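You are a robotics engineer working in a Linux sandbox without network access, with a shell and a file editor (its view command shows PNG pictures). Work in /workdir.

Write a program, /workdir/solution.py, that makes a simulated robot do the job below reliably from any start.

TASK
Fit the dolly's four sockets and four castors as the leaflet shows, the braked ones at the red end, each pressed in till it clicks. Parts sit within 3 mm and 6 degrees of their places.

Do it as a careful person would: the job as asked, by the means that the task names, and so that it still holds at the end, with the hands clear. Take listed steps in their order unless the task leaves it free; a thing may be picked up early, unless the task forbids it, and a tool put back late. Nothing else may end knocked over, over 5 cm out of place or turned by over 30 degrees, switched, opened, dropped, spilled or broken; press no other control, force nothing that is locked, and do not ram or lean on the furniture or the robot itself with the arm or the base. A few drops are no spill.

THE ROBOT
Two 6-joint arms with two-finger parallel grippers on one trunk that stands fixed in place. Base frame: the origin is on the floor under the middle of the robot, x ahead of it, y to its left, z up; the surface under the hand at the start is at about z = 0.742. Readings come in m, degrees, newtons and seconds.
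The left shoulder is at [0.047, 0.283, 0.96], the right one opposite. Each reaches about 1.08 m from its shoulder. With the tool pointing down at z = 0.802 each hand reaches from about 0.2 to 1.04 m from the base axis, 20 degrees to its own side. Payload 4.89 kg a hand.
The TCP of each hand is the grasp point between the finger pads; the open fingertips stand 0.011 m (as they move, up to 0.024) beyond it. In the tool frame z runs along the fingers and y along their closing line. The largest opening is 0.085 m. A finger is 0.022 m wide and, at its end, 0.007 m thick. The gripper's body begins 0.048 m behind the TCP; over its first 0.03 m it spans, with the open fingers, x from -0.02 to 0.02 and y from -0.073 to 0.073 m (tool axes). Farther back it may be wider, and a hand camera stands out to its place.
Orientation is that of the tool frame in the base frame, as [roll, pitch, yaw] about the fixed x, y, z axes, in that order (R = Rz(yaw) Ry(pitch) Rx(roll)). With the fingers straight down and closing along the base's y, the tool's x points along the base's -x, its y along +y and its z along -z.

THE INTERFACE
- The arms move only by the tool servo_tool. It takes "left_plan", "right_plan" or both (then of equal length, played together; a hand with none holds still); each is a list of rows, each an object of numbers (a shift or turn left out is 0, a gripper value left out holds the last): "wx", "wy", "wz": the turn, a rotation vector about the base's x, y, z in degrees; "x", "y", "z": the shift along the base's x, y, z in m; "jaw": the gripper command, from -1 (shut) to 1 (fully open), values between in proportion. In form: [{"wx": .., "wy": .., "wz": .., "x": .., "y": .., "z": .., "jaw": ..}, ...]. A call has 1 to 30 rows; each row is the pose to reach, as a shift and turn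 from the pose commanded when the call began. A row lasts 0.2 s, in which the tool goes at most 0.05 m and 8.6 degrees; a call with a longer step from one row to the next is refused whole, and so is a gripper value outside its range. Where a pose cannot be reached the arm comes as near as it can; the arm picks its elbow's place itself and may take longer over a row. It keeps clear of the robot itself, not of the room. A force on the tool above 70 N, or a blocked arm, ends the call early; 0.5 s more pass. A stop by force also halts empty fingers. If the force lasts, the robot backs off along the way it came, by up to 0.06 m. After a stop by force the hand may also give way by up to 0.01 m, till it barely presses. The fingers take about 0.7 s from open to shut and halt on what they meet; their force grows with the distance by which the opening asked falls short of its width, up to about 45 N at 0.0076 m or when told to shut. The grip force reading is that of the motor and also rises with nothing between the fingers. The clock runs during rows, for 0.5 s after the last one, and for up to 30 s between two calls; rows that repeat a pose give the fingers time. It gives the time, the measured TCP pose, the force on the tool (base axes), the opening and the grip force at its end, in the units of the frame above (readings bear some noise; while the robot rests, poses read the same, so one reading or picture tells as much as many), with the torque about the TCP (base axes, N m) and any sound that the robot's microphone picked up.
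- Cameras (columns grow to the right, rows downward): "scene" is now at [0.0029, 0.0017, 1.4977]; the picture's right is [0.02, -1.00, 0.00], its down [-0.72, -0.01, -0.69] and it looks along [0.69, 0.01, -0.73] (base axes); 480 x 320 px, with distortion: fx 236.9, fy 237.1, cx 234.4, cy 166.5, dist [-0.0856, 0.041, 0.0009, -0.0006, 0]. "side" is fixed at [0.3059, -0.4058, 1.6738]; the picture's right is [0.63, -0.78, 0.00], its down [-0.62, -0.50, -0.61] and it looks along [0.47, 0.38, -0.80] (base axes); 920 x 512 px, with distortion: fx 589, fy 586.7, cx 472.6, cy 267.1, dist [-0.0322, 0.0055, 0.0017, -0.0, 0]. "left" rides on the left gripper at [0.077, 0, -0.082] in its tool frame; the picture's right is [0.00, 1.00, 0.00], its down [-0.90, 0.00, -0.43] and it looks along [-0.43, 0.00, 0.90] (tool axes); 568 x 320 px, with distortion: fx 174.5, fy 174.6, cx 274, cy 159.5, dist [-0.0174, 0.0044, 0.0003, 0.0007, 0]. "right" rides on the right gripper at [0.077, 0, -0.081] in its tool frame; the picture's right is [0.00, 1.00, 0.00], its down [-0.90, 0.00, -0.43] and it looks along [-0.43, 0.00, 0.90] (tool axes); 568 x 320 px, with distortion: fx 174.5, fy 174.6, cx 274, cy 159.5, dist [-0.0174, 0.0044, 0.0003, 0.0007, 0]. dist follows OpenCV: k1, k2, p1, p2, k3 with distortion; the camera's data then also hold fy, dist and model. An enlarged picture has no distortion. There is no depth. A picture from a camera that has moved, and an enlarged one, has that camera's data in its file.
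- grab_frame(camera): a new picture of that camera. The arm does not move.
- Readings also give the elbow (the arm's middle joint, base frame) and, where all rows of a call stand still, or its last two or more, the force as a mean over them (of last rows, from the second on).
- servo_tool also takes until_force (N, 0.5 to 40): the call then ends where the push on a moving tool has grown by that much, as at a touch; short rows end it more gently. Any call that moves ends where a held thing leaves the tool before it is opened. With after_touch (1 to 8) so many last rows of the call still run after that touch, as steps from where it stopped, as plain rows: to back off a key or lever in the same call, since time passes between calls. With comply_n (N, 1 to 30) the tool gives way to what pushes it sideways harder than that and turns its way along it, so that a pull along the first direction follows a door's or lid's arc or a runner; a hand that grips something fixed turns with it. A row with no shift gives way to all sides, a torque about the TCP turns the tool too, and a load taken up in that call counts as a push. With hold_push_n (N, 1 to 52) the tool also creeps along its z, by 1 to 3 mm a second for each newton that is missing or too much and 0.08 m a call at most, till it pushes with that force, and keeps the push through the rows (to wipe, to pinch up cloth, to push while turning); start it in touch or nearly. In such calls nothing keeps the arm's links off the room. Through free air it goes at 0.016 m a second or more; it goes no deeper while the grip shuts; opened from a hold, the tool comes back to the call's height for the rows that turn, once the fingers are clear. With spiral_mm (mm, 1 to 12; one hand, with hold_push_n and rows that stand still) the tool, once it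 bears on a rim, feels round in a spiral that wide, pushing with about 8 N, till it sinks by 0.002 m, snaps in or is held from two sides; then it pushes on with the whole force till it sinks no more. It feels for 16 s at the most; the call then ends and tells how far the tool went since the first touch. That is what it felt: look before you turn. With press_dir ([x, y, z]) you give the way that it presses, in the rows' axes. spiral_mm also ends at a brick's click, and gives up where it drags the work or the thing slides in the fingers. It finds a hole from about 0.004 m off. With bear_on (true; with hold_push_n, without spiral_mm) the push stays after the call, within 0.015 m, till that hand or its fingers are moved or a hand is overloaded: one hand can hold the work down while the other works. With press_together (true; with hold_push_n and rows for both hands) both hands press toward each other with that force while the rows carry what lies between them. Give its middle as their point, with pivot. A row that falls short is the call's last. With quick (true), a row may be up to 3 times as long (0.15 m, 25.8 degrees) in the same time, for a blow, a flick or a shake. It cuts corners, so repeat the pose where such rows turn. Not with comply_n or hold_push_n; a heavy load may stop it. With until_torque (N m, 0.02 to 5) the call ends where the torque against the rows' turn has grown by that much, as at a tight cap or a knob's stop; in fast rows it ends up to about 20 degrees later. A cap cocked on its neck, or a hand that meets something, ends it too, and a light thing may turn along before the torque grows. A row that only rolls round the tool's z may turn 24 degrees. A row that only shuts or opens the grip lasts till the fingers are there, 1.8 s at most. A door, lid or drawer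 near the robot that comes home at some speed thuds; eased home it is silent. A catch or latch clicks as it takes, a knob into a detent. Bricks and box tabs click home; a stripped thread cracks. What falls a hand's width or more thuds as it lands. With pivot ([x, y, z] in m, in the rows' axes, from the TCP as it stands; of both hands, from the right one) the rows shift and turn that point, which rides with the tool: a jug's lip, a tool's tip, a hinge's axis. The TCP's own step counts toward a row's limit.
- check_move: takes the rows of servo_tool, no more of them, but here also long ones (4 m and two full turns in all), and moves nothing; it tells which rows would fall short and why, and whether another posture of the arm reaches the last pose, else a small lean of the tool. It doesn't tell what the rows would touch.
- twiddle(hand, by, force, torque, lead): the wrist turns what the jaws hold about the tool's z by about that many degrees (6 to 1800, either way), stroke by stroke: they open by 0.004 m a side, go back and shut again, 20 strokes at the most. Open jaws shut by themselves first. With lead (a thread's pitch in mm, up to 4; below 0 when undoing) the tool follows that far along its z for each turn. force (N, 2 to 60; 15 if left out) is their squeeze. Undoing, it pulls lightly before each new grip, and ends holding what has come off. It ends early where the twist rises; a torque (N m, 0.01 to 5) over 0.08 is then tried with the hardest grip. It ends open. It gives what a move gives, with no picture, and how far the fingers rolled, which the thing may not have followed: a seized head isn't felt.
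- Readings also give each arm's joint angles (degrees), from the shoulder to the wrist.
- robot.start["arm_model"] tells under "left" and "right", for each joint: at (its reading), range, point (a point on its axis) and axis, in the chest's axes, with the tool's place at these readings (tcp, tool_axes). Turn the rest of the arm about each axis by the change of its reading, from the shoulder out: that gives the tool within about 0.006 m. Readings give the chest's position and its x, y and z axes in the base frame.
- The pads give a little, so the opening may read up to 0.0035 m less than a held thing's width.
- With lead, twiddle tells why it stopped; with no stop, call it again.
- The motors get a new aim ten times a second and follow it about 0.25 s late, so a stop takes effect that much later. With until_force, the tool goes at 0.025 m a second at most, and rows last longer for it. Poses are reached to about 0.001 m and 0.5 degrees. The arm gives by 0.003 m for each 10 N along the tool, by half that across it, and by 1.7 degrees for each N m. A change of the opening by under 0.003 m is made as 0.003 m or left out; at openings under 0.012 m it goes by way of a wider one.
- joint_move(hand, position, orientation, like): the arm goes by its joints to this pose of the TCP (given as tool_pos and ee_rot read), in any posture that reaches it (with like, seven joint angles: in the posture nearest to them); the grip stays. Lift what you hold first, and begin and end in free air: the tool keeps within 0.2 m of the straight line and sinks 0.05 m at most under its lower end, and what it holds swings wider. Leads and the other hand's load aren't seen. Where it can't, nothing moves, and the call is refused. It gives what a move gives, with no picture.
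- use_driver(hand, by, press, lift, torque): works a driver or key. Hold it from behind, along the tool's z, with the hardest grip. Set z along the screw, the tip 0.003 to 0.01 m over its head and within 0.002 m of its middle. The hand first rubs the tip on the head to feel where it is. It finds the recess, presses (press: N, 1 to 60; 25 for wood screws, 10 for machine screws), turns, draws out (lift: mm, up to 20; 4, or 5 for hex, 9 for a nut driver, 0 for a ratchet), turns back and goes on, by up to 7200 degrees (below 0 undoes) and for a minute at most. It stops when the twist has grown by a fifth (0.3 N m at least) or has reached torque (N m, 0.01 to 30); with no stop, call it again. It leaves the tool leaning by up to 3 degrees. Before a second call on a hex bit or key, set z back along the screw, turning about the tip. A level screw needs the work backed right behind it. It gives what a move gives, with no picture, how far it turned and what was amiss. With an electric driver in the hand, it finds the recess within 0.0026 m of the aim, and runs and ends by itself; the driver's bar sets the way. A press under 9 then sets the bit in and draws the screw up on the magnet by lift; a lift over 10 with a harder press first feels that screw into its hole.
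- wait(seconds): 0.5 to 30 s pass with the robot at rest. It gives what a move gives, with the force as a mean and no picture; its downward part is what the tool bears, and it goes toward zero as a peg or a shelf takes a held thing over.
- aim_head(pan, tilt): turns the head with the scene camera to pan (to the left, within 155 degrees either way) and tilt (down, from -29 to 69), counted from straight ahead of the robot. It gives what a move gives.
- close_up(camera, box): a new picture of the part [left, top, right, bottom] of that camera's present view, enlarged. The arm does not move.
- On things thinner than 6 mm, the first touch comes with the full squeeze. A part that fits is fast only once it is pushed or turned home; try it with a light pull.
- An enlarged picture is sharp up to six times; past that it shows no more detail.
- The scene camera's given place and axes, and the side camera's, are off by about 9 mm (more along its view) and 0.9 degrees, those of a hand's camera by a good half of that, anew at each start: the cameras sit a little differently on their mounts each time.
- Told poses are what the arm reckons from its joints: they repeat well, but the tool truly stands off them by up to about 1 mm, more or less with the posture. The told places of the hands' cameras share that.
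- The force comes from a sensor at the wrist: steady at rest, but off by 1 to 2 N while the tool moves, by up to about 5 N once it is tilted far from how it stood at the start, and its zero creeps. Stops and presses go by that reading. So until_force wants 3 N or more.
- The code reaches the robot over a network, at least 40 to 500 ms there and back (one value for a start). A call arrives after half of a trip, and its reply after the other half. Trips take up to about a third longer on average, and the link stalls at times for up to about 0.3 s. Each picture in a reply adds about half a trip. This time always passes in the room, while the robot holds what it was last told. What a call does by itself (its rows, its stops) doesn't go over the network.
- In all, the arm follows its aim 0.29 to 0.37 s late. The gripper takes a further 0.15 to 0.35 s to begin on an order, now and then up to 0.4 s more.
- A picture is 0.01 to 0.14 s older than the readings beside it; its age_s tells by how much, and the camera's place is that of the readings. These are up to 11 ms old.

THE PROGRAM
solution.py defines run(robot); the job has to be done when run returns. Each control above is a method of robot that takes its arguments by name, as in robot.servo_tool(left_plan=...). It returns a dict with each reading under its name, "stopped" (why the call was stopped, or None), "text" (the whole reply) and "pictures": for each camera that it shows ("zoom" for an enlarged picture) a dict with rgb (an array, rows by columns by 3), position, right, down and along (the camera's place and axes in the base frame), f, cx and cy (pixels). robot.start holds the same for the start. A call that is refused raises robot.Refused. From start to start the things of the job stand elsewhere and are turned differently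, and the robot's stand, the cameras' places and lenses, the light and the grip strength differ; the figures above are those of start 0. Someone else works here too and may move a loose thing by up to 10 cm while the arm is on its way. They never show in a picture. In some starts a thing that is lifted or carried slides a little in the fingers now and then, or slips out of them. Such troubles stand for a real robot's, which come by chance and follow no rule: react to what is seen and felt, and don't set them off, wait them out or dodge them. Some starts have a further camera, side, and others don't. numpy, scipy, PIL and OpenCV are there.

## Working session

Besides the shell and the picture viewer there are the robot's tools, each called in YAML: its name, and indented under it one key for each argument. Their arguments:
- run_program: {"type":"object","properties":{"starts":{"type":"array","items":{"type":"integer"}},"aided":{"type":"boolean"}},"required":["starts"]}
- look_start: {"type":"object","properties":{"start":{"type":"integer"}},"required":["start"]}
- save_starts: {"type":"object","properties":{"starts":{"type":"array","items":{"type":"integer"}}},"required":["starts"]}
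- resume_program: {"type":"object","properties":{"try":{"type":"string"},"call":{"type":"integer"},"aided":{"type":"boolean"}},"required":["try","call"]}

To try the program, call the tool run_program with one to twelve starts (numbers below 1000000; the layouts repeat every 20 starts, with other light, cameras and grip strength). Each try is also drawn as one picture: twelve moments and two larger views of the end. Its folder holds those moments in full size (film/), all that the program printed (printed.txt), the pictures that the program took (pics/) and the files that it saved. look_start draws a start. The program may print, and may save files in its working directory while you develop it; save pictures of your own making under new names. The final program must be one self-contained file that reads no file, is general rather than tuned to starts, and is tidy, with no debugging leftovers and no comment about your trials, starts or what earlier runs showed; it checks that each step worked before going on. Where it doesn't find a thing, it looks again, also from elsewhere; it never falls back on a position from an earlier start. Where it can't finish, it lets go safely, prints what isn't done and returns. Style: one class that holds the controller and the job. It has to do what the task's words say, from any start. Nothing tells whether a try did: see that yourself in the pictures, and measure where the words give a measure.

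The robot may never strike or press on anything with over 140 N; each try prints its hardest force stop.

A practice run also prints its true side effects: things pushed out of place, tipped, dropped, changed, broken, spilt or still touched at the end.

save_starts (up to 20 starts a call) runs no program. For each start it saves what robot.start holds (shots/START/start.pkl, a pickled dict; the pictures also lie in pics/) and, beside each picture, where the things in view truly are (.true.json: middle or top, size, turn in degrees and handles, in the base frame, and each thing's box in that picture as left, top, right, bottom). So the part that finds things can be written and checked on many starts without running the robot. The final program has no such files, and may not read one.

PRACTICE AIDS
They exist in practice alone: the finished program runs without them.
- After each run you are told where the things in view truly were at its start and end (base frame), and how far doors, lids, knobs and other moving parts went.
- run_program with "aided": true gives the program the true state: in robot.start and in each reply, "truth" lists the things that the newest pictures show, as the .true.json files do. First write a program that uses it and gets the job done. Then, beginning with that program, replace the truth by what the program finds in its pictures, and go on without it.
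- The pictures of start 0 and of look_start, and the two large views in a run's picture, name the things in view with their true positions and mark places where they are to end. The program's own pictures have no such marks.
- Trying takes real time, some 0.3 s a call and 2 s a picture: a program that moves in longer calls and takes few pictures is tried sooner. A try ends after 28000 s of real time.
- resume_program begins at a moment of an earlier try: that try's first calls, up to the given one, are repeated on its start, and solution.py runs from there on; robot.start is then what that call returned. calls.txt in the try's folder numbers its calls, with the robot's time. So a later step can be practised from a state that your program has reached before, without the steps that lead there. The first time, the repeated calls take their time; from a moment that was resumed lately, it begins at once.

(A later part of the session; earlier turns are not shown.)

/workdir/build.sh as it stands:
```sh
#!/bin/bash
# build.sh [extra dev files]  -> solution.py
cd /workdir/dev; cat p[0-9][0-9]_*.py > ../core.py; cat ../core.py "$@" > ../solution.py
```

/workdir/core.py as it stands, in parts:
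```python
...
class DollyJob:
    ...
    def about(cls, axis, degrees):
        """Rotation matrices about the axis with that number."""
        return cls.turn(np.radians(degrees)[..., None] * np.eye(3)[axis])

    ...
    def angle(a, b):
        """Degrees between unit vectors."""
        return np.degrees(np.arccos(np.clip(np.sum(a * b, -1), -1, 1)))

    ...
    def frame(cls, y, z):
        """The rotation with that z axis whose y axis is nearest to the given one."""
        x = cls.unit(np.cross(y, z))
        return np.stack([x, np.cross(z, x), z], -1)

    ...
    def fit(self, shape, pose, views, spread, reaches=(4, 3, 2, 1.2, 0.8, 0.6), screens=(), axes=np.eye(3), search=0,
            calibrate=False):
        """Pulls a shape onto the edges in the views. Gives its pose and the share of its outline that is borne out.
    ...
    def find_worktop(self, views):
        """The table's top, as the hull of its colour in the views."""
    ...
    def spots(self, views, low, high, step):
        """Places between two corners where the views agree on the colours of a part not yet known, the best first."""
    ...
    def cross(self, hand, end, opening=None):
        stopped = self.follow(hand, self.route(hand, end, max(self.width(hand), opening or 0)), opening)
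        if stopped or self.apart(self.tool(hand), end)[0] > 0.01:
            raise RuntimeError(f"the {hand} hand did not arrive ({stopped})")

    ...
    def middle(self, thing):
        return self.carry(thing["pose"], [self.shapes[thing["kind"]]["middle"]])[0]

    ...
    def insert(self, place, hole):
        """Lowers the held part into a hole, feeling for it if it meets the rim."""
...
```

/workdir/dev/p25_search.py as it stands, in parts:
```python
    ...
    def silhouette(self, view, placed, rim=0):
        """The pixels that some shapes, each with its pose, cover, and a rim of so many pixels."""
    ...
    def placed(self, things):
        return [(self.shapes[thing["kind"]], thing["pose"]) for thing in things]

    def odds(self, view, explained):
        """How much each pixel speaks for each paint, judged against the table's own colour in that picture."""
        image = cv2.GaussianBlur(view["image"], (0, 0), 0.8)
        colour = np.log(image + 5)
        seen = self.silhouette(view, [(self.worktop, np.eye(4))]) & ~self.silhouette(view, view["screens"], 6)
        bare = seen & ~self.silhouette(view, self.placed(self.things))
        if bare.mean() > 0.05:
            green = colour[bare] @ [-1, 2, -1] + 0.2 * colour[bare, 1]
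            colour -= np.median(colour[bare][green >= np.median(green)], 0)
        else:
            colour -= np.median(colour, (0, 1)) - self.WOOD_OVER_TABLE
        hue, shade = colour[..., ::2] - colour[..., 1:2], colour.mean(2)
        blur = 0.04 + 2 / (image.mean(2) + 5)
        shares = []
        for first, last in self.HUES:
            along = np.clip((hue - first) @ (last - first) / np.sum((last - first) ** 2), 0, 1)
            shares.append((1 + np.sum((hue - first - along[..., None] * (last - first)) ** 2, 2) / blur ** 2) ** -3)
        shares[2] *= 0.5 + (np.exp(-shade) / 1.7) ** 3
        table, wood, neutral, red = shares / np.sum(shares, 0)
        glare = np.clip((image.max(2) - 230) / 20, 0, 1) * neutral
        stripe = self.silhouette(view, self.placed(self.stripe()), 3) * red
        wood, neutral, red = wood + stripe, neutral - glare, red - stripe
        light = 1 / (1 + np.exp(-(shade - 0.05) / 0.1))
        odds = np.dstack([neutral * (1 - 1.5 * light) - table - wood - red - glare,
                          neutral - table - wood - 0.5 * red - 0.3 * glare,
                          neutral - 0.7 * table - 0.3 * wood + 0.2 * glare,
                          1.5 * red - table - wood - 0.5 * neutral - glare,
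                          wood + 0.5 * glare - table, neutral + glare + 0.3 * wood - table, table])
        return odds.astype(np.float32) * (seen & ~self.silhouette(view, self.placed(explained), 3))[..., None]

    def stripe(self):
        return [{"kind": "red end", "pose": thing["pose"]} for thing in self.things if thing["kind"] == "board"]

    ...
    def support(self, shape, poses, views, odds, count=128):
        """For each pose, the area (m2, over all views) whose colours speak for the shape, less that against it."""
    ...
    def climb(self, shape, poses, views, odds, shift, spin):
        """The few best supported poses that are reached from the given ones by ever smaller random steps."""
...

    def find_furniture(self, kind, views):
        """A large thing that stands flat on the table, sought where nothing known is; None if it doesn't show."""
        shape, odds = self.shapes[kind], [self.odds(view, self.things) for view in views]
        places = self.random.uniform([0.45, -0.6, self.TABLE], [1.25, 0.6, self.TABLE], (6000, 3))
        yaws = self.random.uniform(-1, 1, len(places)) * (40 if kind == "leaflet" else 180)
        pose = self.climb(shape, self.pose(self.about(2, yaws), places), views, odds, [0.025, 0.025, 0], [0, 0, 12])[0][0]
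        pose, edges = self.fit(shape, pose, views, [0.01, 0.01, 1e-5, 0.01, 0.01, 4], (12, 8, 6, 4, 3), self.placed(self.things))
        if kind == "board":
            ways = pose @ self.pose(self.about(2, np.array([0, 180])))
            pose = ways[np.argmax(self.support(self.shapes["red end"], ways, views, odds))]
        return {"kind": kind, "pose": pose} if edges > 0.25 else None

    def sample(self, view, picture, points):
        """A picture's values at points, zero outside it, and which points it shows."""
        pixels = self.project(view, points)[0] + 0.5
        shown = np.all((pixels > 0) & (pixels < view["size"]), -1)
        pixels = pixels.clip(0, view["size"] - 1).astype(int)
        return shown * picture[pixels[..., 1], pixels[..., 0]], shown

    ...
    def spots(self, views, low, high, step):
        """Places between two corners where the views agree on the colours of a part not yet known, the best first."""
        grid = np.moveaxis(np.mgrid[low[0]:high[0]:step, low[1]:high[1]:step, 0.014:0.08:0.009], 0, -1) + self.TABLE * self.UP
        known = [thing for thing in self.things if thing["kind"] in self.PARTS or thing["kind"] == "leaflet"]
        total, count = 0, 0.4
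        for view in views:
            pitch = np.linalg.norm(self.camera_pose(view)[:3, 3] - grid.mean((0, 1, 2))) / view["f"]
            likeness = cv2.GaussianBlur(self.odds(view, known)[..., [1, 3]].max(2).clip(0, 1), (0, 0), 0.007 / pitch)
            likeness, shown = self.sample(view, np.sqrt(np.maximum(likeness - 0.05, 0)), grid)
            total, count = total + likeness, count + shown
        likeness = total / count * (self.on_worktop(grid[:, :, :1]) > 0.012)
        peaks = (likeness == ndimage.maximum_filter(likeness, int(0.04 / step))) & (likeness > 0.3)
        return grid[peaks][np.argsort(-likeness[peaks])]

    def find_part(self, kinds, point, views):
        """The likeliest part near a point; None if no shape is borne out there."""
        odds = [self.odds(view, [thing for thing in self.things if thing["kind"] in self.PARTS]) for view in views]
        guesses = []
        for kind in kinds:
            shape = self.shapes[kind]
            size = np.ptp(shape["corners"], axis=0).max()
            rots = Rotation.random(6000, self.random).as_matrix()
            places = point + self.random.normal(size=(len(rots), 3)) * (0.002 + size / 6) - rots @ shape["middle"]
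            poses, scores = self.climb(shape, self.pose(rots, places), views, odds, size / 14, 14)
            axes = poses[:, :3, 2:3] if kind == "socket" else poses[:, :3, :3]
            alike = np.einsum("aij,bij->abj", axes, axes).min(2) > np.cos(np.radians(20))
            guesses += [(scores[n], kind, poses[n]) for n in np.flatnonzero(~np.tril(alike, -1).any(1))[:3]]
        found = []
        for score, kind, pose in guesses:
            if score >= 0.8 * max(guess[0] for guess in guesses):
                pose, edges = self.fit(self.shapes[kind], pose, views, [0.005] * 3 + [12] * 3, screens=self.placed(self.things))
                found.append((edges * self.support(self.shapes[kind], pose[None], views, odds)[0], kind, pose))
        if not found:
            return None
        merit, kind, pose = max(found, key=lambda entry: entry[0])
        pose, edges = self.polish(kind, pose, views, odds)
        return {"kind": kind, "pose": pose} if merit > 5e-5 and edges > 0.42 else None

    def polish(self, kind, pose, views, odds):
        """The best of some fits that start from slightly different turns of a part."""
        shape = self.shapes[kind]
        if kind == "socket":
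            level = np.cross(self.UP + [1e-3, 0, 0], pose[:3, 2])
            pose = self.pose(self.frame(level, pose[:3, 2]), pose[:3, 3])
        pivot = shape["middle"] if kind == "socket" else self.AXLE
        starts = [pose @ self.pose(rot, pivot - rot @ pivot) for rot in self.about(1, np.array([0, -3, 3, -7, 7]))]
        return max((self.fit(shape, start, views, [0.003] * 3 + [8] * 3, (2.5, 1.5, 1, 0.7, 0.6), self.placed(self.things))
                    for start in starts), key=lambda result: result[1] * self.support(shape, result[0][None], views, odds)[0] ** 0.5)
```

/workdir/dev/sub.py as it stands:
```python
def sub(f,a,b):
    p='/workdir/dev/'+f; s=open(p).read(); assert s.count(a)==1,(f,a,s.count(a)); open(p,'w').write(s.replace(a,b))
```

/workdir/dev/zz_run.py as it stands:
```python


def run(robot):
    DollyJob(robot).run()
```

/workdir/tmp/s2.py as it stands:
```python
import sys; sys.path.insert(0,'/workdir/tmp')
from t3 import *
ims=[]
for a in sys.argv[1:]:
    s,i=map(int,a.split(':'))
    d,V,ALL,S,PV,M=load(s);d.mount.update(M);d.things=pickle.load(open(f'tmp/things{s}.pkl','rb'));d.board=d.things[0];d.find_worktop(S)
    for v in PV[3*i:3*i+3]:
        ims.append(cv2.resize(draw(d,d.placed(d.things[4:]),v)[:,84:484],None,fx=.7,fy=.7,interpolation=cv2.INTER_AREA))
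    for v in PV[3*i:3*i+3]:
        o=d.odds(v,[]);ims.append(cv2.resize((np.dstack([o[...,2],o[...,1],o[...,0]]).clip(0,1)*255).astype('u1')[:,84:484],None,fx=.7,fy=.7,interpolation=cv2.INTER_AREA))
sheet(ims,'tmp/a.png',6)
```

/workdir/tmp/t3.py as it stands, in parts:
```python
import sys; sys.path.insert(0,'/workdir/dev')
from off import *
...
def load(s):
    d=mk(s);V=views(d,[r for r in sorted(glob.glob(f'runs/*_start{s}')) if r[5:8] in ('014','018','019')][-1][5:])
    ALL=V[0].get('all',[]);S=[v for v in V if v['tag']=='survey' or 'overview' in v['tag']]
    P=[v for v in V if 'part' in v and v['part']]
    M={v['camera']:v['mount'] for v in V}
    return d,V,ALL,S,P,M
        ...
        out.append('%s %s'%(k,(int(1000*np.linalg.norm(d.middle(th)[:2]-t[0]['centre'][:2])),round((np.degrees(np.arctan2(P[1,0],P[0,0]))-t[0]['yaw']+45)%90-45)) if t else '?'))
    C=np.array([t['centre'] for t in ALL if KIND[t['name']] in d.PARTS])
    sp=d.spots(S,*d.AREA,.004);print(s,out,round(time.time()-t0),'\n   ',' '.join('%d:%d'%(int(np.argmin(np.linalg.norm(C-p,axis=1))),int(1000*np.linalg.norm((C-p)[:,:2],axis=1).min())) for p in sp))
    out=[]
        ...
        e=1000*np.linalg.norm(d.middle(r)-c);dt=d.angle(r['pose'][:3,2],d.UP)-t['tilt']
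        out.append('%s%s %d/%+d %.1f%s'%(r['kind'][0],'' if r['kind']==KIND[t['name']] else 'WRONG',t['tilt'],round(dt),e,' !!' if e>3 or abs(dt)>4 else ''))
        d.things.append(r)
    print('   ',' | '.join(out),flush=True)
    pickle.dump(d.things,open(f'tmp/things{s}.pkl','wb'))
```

View /workdir/tmp/a.png

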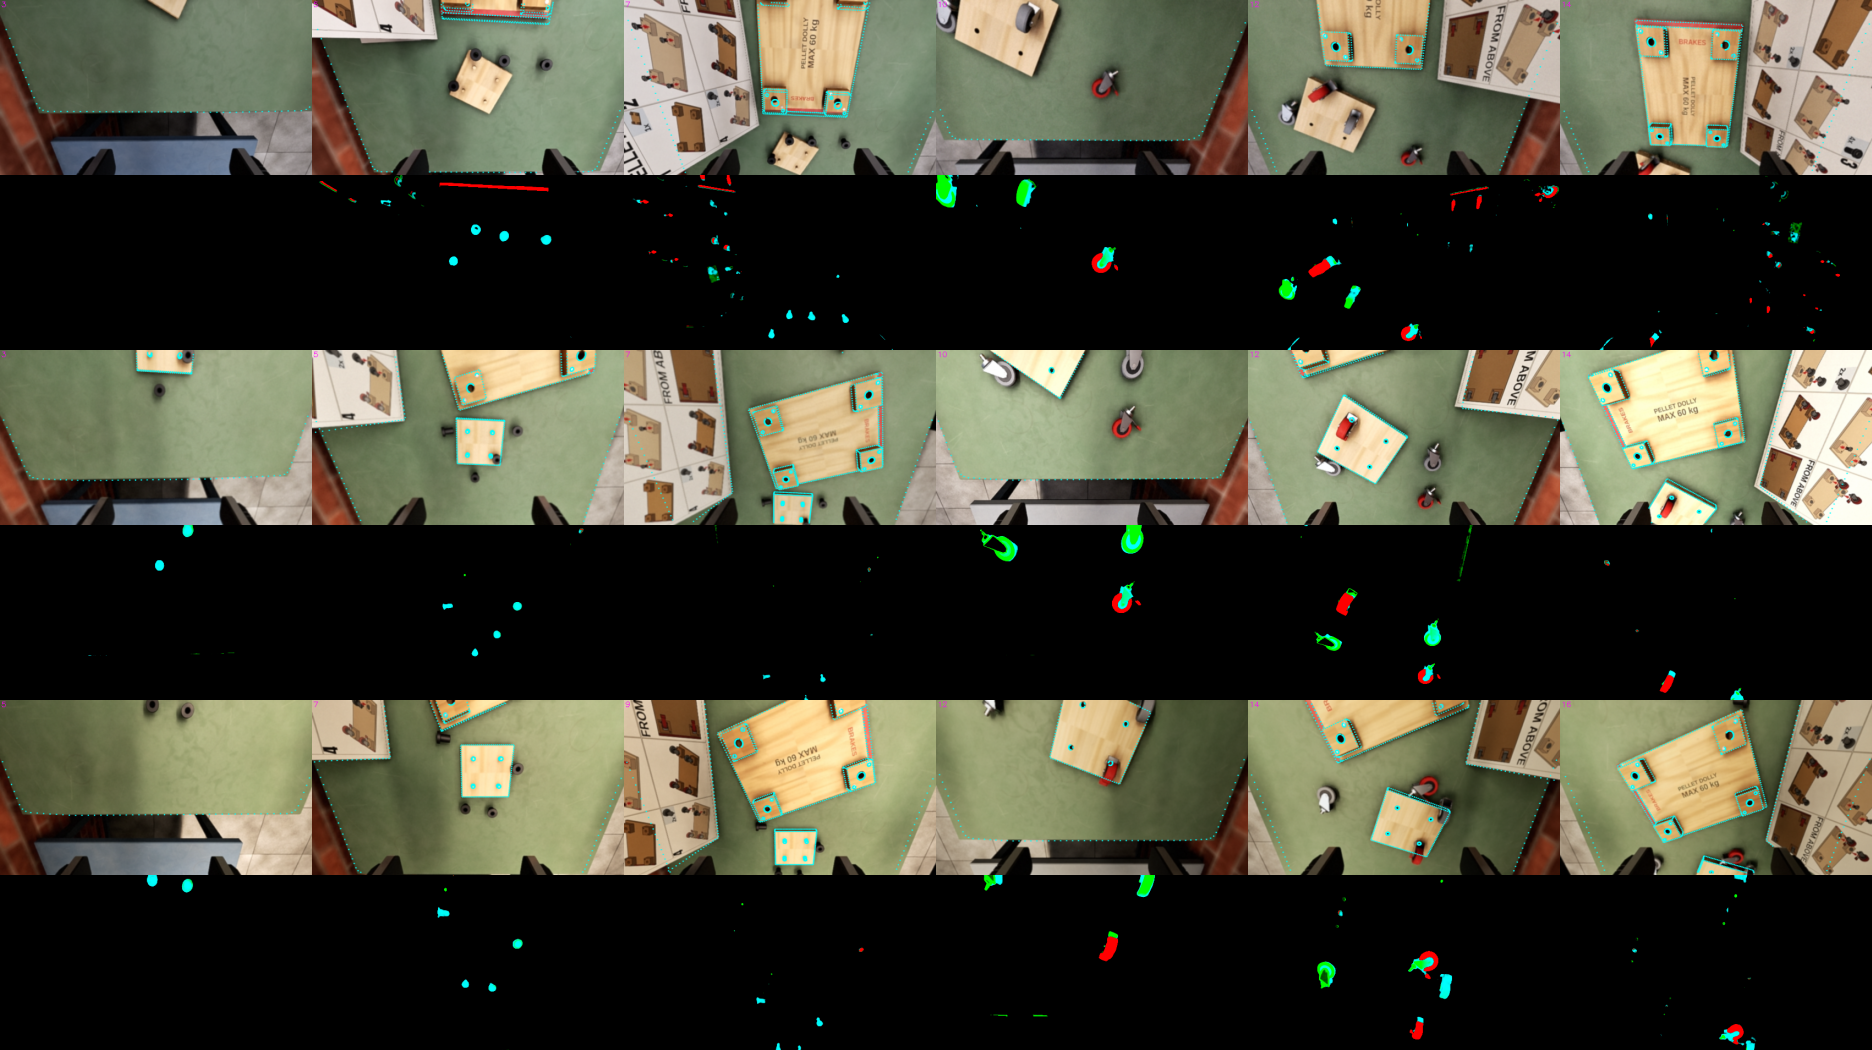

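```bash
cd /workdir; python3 - <<'E'
import sys; sys.path.insert(0,'/workdir/dev')
from sub import sub
sub('p25_search.py','''        bare = seen & ~self.silhouette(view, self.placed(self.things))
        if bare.mean() > 0.05:
            green = colour[bare] @ [-1, 2, -1] + 0.2 * colour[bare, 1]
            colour -= np.median(colour[bare][green >= np.median(green)], 0)
''','''        bare = seen & ~self.silhouette(view, self.placed(self.things)) & (image[..., 1] > 30)
        if bare.mean() > 0.04:
            green = colour[bare] @ [-1, 1.5, -0.5]
            colour -= np.median(colour[bare][green >= np.percentile(green, 90) - 0.1], 0)
''')
s=open('dev/p25_search.py').read()
a=s.index('    def find_furniture');b=s.index('    def sample')
s=s[:a]+'''    def find_furniture(self, kind, views):
        """A large thing that stands flat on the table, sought where nothing known is; None if it doesn't show."""
        shape, odds = self.shapes[kind], [self.odds(view, self.things) for view in views]
        places = self.random.uniform([0.45, -0.6, self.TABLE], [1.25, 0.6, self.TABLE], (6000, 3))
        yaws = self.random.uniform(-1, 1, len(places)) * (50 if kind == "leaflet" else 180)
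        best = self.climb(shape, self.pose(self.about(2, yaws), places), views, odds, [0.025, 0.025, 0], [0, 0, 12])[0][0]
        starts = [best @ self.pose(self.about(2, yaw), [x, 0, 0]) for yaw in (0, -6, 6) for x in (0, -0.012, 0.012)]
        pose, edges = max((self.fit(shape, start, views, [0.01, 0.01, 1e-5, 0.01, 0.01, 4], (12, 8, 6, 4, 3), self.placed(self.things))
                           for start in starts[:9 if kind == "leaflet" else 1]), key=lambda result: result[1])
        if kind == "board":
            ways = pose @ self.pose(self.about(2, np.array([0, 180])))
            pose = ways[np.argmax(self.support(self.shapes["red end"], ways, views, odds))]
        return {"kind": kind, "pose": pose} if edges > 0.25 else None

'''+s[b:]
a=s.index('    def find_part')
s=s[:a]+'''    def find_part(self, kinds, point, views):
        """The likeliest part near a point; None if no shape is borne out there."""
        odds = [self.odds(view, self.printed()) for view in views]
        guesses = []
        for kind in kinds:
            shape = self.shapes[kind]
            size = np.ptp(shape["corners"], axis=0).max()
            rots = Rotation.random(6000, self.random).as_matrix()
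            places = point + self.random.normal(size=(len(rots), 3)) * (0.002 + size / 6) - rots @ shape["middle"]
            poses, scores = self.climb(shape, self.pose(rots, places), views, odds, size / 14, 14)
            axes = poses[:, :3, 2:3] if kind == "socket" else poses[:, :3, :3]
            alike = np.einsum("aij,bij->abj", axes, axes).min(2) > np.cos(np.radians(20))
            guesses += [(scores[n], kind, poses[n]) for n in np.flatnonzero(~np.tril(alike, -1).any(1))[:3]]
        least = 0.7 * max(guess[0] for guess in guesses)
        found = [self.judge(kind, pose, views, odds, 4) for score, kind, pose in guesses if score >= least]
        for turns in (np.arange(0, 360, 12), np.array([0, -3, 3, -6, 6])) if found else ():
            _, _, kind, pose = max(found, key=lambda entry: entry[0])
            starts = self.variations(kind, pose, turns)
            order = np.argsort(-self.support(self.shapes[kind], starts, views, odds))
            found += [self.judge(kind, start, views, odds, 2.5) for start in starts[order[:8]]]
        merit, edges, kind, pose = max(found, key=lambda entry: entry[0], default=(0, 0, None, None))
        return {"kind": kind, "pose": pose, "m": (round(merit*1e4,1), round(edges,2))} if merit > 5e-5 and edges > 0.42 else None

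    def variations(self, kind, pose, turns):
        """Poses in which a socket is tipped, or a castor's fork is swung round its wheel, by those angles."""
        rots = self.about(1, turns)
        if kind == "socket":
            pose = self.pose(self.frame(np.cross(self.UP + [1e-3, 0, 0], pose[:3, 2]), pose[:3, 2]), pose[:3, 3])
        elif np.ptp(turns) > 180:
            rots = np.concatenate([rots, rots @ self.about(2, 180)])
        pivot = self.shapes[kind]["middle"] if kind == "socket" else self.AXLE
        return pose @ self.pose(rots, pivot - rots @ pivot)

    def judge(self, kind, pose, views, odds, reach):
        """Fits a part from a first guess. Gives its merit, the share of its edges that show, its kind and its pose."""
        shape = self.shapes[kind]
        pose, edges = self.fit(shape, pose, views, [reach / 800] * 3 + [3 * reach] * 3, np.geomspace(reach, 0.6, 6),
                               self.placed(self.things))
        return edges * self.support(shape, pose[None], views, odds)[0], edges, kind, pose

'''
open('dev/p25_search.py','w').write(s)
sub('p25_search.py','''        known = [thing for thing in self.things if thing["kind"] in self.PARTS or thing["kind"] == "leaflet"]
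''','')
sub('p25_search.py','self.odds(view, known)','self.odds(view, self.printed())')
sub('p25_search.py','''    def stripe(self):''','''    def printed(self):
        """The known things that bear the colours of parts."""
        return [thing for thing in self.things if thing["kind"] in self.PARTS or thing["kind"] == "leaflet"]

    def stripe(self):''')
E
./build.sh zz_run.py; sed -i "s/out.append('%s%s %d\/%+d %.1f%s'%(r\['kind'\]\[0\],/out.append('%s%s%s %d\/%+d %.1f%s'%(r['kind'][0],'%g,%g'%r['m'],/" tmp/t3.py; sed -i "s/for p in sp))/for p in sp[:14]))/; s/print('   ',' | '.join(out),flush=True)/print('   ',' | '.join(out),round(time.time()-t0),flush=True)/; s/^    C=np.array(\[t\['centre'\] for t in ALL if KIND/    if not ALL: print(s,out,[d.middle(t) for t in d.things]);continue\n&/" tmp/t3.py
cat > tmp/all3.sh <<'E'
export OMP_NUM_THREADS=1 OPENBLAS_NUM_THREADS=1; (python3 tmp/t3.py 218 201 205 207 209 211 104 > tmp/o1 2>&1 &  python3 tmp/t3.py 212 213 215 217 110 116 119 > tmp/o2 2>&1; wait); cat tmp/o1 tmp/o2
E
time bash tmp/all3.sh
```

```text
218 ['board ?', 'leaflet ?', 'rack ?', 'pegs ?'] [array([ 0.683 , -0.0521,  0.7637]), array([ 0.9466, -0.0516,  0.8745]), array([ 0.5498, -0.3649,  0.754 ]), array([0.7274, 0.2662, 0.756 ])]
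201 ['board (0, 0)', 'leaflet (2, 0)', 'rack (0, 0)', 'pegs (1, -1)'] 5 
    4:16 7:21 7:42 7:26 5:7 2:2 1:3 0:0 6:18 3:2
    s10.8,0.76 0/+0 0.4 | s10.6,0.73 0/+0 0.4 | s11.1,0.77 0/+0 0.6 | s8.8,0.78 0/+0 0.5 | b43.9,0.71 3/-1 1.0 | p18.2,0.7 0/+0 1.7 | b49.8,0.69 90/+1 0.8 | p31.9,0.75 92/+0 1.6 3
205 ['board (1, 0)', 'leaflet (3, 0)', 'rack (1, 0)', 'pegs (1, 0)'] 5 
    4:13 5:5 6:8 7:6 2:3 3:2 0:0 1:2 2:38
    s11.5,0.75 0/+0 0.9 | s8.4,0.8 0/+0 0.9 | s11.9,0.82 0/+0 1.3 | s9.2,0.83 0/+0 0.8 | b55,0.75 90/+1 1.1 | p23.6,0.72 0/+0 1.4 | b34.3,0.7 25/+0 1.4 | p16.7,0.72 0/+0 1.6 3
207 ['board (1, 0)', 'leaflet (5, 0)', 'rack (2, 0)', 'pegs (2, 0)'] 5 
    6:14 4:6 5:23 5:9 7:27 1:2 0:4 2:2 3:4 7:22
    s10.7,0.77 0/+0 1.0 | s5.4,0.8 0/+0 1.1 | s8.8,0.69 78/+0 1.4 | s5.1,0.78 0/+0 0.9 | NONE plain | b45.8,0.74 3/+0 1.4 | b53,0.73 92/+0 1.7 | p21.5,0.74 92/+0 1.3 3
209 ['board (0, 0)', 'leaflet (2, 0)', 'rack (0, 0)', 'pegs (0, 0)'] 5 
    5:15 7:17 4:10 6:28 1:0 0:0 6:21 2:2 3:2
    s10.7,0.75 0/+0 0.9 | s8.5,0.79 0/+0 0.6 | s10.4,0.77 0/+0 0.9 | s8.4,0.67 78/+1 0.7 | b42.9,0.71 3/-1 1.2 | p41.3,0.71 92/+0 1.3 | p36.7,0.77 92/+0 2.0 | b62.5,0.75 90/+1 1.0 3
211 ['board (1, 0)', 'leaflet (2, 0)', 'rack (1, 0)', 'pegs (0, 0)'] 5 
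    5:12 6:8 7:2 1:2 4:10 0:2 2:5 3:7
    s13.1,0.81 0/+0 1.5 | s10.2,0.77 0/+0 1.2 | s13.6,0.8 0/+0 1.5 | s10,0.57 78/+1 1.8 | b49.8,0.73 90/+1 1.7 | p42.1,0.72 92/+0 2.0 | p18.2,0.69 0/+0 1.6 | b48.1,0.69 1/+0 1.4 3
104 ['board (1, 0)', 'leaflet ?', 'rack (2, 0)', 'pegs (0, 0)'] 5 
    6:19 5:29 4:33 7:30 3:6 0:1 2:2 7:25 1:17 1:8 1:1
    b55.1,0.78 90/+0 2.2 | b52,0.76 90/+0 1.8 | p54.2,0.77 87/+0 2.6 | p33.2,0.74 92/+1 2.2 | s9.5,0.89 0/+0 1.0 | s9.6,0.85 0/+0 1.0 | s12.7,0.84 0/+0 1.0 | s10.6,0.86 0/+0 1.0 2
212 ['board (1, 0)', 'leaflet (4, 0)', 'rack (0, -1)', 'pegs (3, 0)'] 5 
    4:29 5:18 7:4 6:29 2:2 3:3 1:3 0:11 0:37 2:219 4:116
    s9,0.79 180/+0 1.0 | s12,0.79 0/+0 1.3 | s11.5,0.81 0/+0 1.2 | s10,0.85 0/+0 1.3 | b38.2,0.72 105/+0 1.2 | p38.5,0.72 92/+0 1.4 | b50,0.74 91/+0 1.2 | p18.3,0.76 0/+0 0.9 3
213 ['board (1, 0)', 'leaflet (2, 0)', 'rack (0, 0)', 'pegs (1, 0)'] 5 
    7:15 5:3 4:7 0:3 3:0 2:1 6:49 6:34 6:40 5:60 1:5 1:9 2:18
    s13.1,0.84 0/+0 1.1 | s6.9,0.82 0/+0 1.1 | s9,0.84 0/+0 1.5 | s11.7,0.81 0/+0 1.3 | p38,0.72 92/+0 1.3 | b36,0.73 25/+1 1.3 | p30.6,0.73 92/+0 1.7 | b40.7,0.72 105/+0 1.8 3
215 ['board (1, 0)', 'leaflet (2, 0)', 'rack (0, 0)', 'pegs (2, 0)'] 5 
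    5:18 4:33 7:9 4:18 6:31 2:2 3:2 0:2 1:3 4:27 6:29 4:176 1:41
    s11.8,0.8 0/+0 1.2 | s13.2,0.83 0/+0 1.2 | s11.3,0.84 0/+0 1.3 | s13.3,0.83 0/+0 1.1 | b51.4,0.75 90/+1 2.4 | p50.9,0.74 92/+0 0.6 | p44.2,0.78 92/+0 0.2 | b41.8,0.7 25/+0 1.6 3
217 ['board (0, 0)', 'leaflet (3, -1)', 'rack (0, 0)', 'pegs (1, 0)'] 5 
    6:14 4:10 7:24 5:22 1:4 0:0 2:9 3:6 1:168 0:39 4:140
    s13.7,0.85 0/+0 1.4 | s13,0.84 0/+0 1.1 | s11.4,0.87 0/+0 0.7 | s10.1,0.71 78/+0 1.3 | b48.1,0.72 3/-1 1.1 | p42.7,0.69 92/+0 1.7 | b58.3,0.71 90/+1 1.5 | p46.3,0.73 92/+0 0.7 3
110 ['board (0, 0)', 'leaflet (2, 0)', 'rack (1, 0)', 'pegs (1, 0)'] 5 
    6:20 4:9 5:8 0:3 1:1 7:19 3:4 2:1 7:45 7:28 2:241 5:263 5:277 3:43
    b64.4,0.7 90/+1 0.8 | b42.8,0.69 3/-2 2.3 | NONE plain | p40.4,0.78 92/+1 1.2 | s11.4,0.87 0/+0 0.7 | s12.6,0.84 0/+0 0.7 | s9.8,0.83 0/+0 0.7 | s11.6,0.75 78/+0 0.9 2
116 ['board (0, 0)', 'leaflet ?', 'rack (1, 0)', 'pegs (1, 0)'] 5 
    4:8 6:12 7:29 2:4 1:2 3:3 5:21 5:17 5:53 0:2
    b42,0.74 3/+0 2.0 | b62.9,0.75 90/+1 2.1 | p24.5,0.65 0/+46 7.1 !! | p18.3,0.73 92/+0 2.0 | s13.2,0.9 0/+0 0.5 | s11.4,0.79 180/+0 0.9 | s11.9,0.77 78/+0 0.6 | s12.2,0.88 0/+0 0.6 2
119 ['board (1, 0)', 'leaflet ?', 'rack (0, 0)', 'pegs (2, 1)'] 5 
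    4:17 6:26 5:5 5:27 7:23 3:2 1:2 0:4 2:18 2:2
    b62.9,0.74 106/+0 1.8 | b60.1,0.73 90/+1 2.4 | p42.6,0.76 92/+0 0.7 | NONE plain | s7.9,0.87 0/+0 1.5 | s9.8,0.87 0/+0 1.5 | s8.7,0.87 0/+0 1.5 | s2.5,0.86 0/+0 1.6 2
real	2m46.728s
user	5m10.970s
sys	0m1.389s
```

```bash
cd /workdir; rm -f tmp/a.png; sed -i 's/o\[...,2\],o\[...,1\],o\[...,0\]/o[...,3],o[...,1],o[...,0]/; s/d.odds(v,\[\])/d.odds(v,[t for t in d.things[1:2]+d.things[4:4+i]])/' tmp/s2.py; python3 tmp/s2.py 207:4 110:2 116:2 119:3
```

```text
(no output)
```

View /workdir/tmp/a.png

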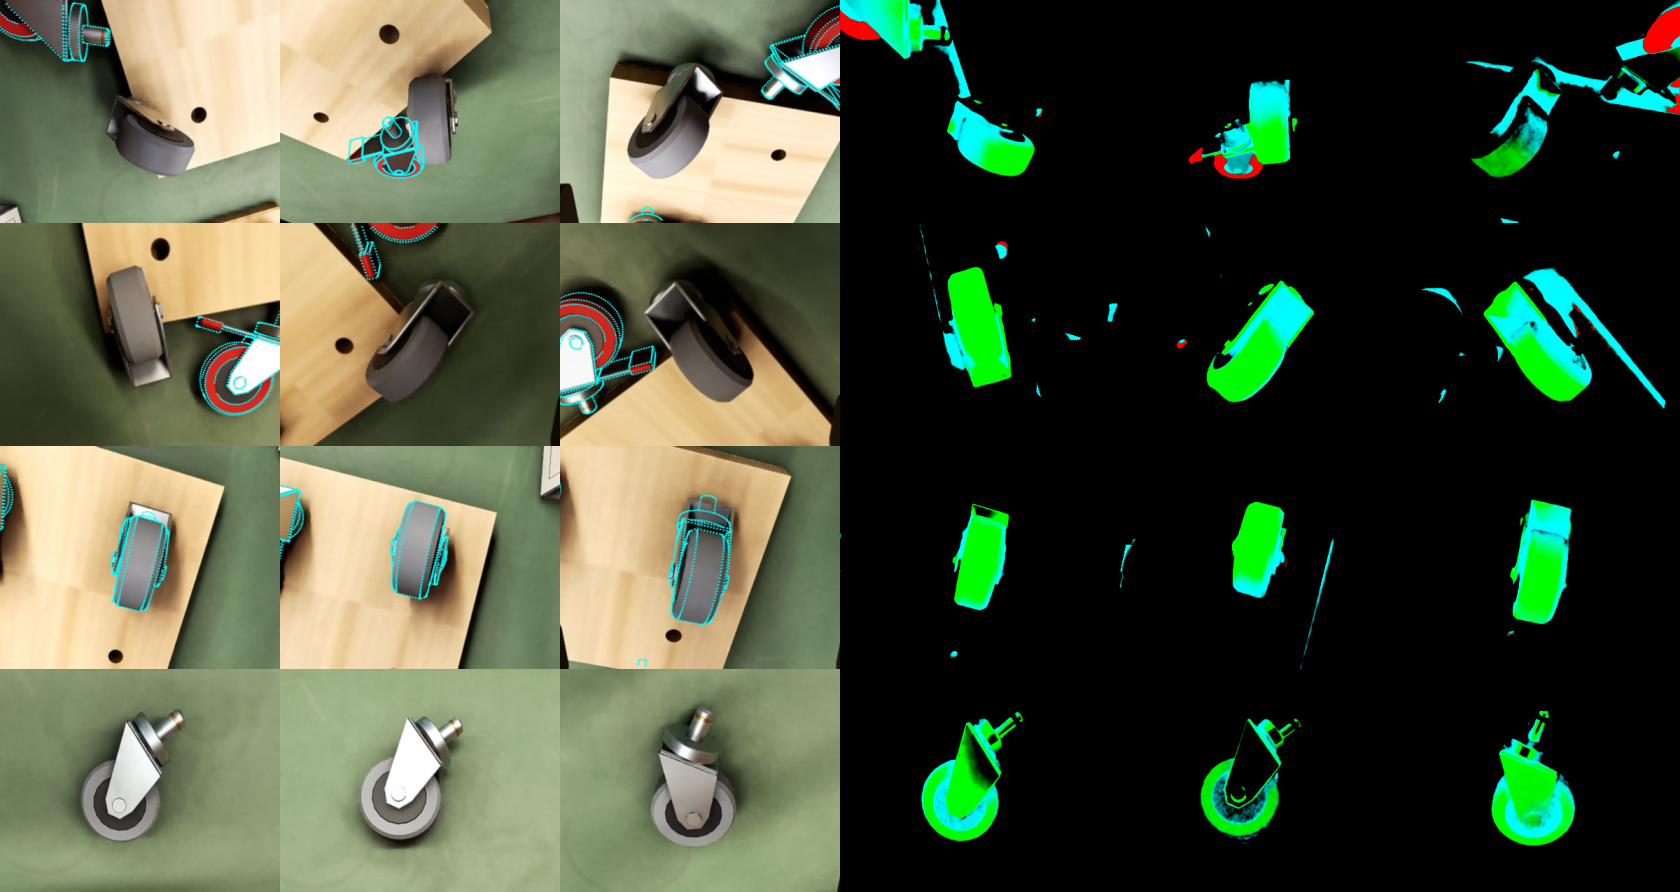

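```bash
cd /workdir; cat > tmp/s3.py <<'E'
import sys; sys.path.insert(0,'/workdir/tmp')
from t3 import *
for a in sys.argv[1:]:
    s,i=map(int,a.split(':'))
    d,V,ALL,S,PV,M=load(s);d.mount.update(M);d.things=pickle.load(open(f'tmp/things{s}.pkl','rb'))[:4+i];d.board=d.things[0];d.find_worktop(S)
    vs=PV[3*i:3*i+3];t=vs[0]['part'];c=np.array(t['centre']);sp=d.spots(vs,c-.045,c+.045,.003);p=min(sp,key=lambda q:np.linalg.norm(q-c))
    print(a,t['tilt'],t['yaw'],np.round(1000*(p-c)),len(sp))
    J=d.judge
    def judge(kind,pose,views,odds,reach):
        r=J(kind,pose,views,odds,reach)
        if reach>3: print('   ',kind,'sup %.1f'%(1e4*d.support(d.shapes[kind],pose[None],views,odds)[0]),'-> %.1f %.2f'%(r[0]*1e4,r[1]),'tilt',round(d.angle(r[3][:3,2],d.UP)),'ytilt',round(d.angle(r[3][:3,1],d.UP)),np.round(1000*(d.middle({'kind':kind,'pose':r[3]})-c)))
        return r
    d.judge=judge
    for k in range(2):
        r=d.find_part(list(d.PARTS),p,vs);print('  =',r and (r['m'],round(d.angle(r['pose'][:3,2],d.UP)),np.round(1000*(d.middle(r)-c))))
E
python3 tmp/s3.py 207:4 110:2 116:2 119:3
```

```text
207:4 0 159.0 [-6. -3. 30.] 1
    plain sup 25.7 -> 3.5 0.19 tilt 171 ytilt 86 [-2. -9. 21.]
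    plain sup 25.1 -> 4.9 0.21 tilt 120 ytilt 96 [-11.  -8.  21.]
    plain sup 24.1 -> 9.3 0.40 tilt 64 ytilt 94 [ 7. -7.  6.]
  = ((np.float64(15.9), np.float64(0.69)), 0, array([-0., -2.,  1.]))
    plain sup 25.0 -> 4.2 0.21 tilt 175 ytilt 86 [ 3. -9. 16.]
    plain sup 24.9 -> 4.8 0.20 tilt 118 ytilt 94 [-11.  -8.  20.]
    plain sup 23.3 -> 6.5 0.29 tilt 53 ytilt 98 [  5. -10.   3.]
  = None
110:2 22 -104.0 [ 0. -3. 24.] 1
    plain sup 56.3 -> 11.5 0.22 tilt 154 ytilt 66 [ 1. -3.  5.]
    plain sup 55.3 -> 10.5 0.20 tilt 124 ytilt 114 [ 4. -7. -2.]
  = None
    plain sup 56.4 -> 11.2 0.21 tilt 147 ytilt 63 [ 0. -5.  6.]
    plain sup 55.3 -> 10.0 0.20 tilt 129 ytilt 111 [ 3. -8. -1.]
  = None
116:2 0 -104.0 [ 0.  3. 21.] 1
    plain sup 41.4 -> 8.6 0.23 tilt 153 ytilt 82 [-1. -5. -9.]
    plain sup 40.6 -> 23.6 0.62 tilt 11 ytilt 89 [-0. -2.  2.]
    plain sup 40.2 -> 8.3 0.25 tilt 131 ytilt 98 [  2. -10.  -9.]
  = ((np.float64(27.3), np.float64(0.71)), 1, array([-0.,  1.,  2.]))
    plain sup 41.8 -> 8.7 0.22 tilt 154 ytilt 77 [-1. -4.  0.]
    plain sup 39.9 -> 9.5 0.26 tilt 169 ytilt 99 [ 2.  0. -9.]
    plain sup 39.8 -> 21.0 0.57 tilt 2 ytilt 88 [1. 1. 2.]
  = ((np.float64(27.5), np.float64(0.71)), 1, array([-0.,  1.,  2.]))
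119:3 92 36.0 [21. -9. -1.] 2
    plain sup 48.1 -> 21.8 0.48 tilt 94 ytilt 176 [-4. -8.  1.]
    plain sup 45.5 -> 10.0 0.22 tilt 129 ytilt 141 [  2. -11.  -8.]
    plain sup 45.1 -> 12.1 0.28 tilt 58 ytilt 51 [  4.  -4. -16.]
  = ((np.float64(36.5), np.float64(0.79)), 92, array([-1., -2.,  0.]))
    plain sup 49.3 -> 35.7 0.78 tilt 92 ytilt 2 [-1. -2.  0.]
    plain sup 48.8 -> 36.5 0.79 tilt 92 ytilt 3 [-1. -2.  0.]
    plain sup 48.3 -> 12.2 0.29 tilt 92 ytilt 176 [ -3.  -9. -12.]
  = ((np.float64(36.5), np.float64(0.79)), 92, array([-1., -2.,  0.]))
```

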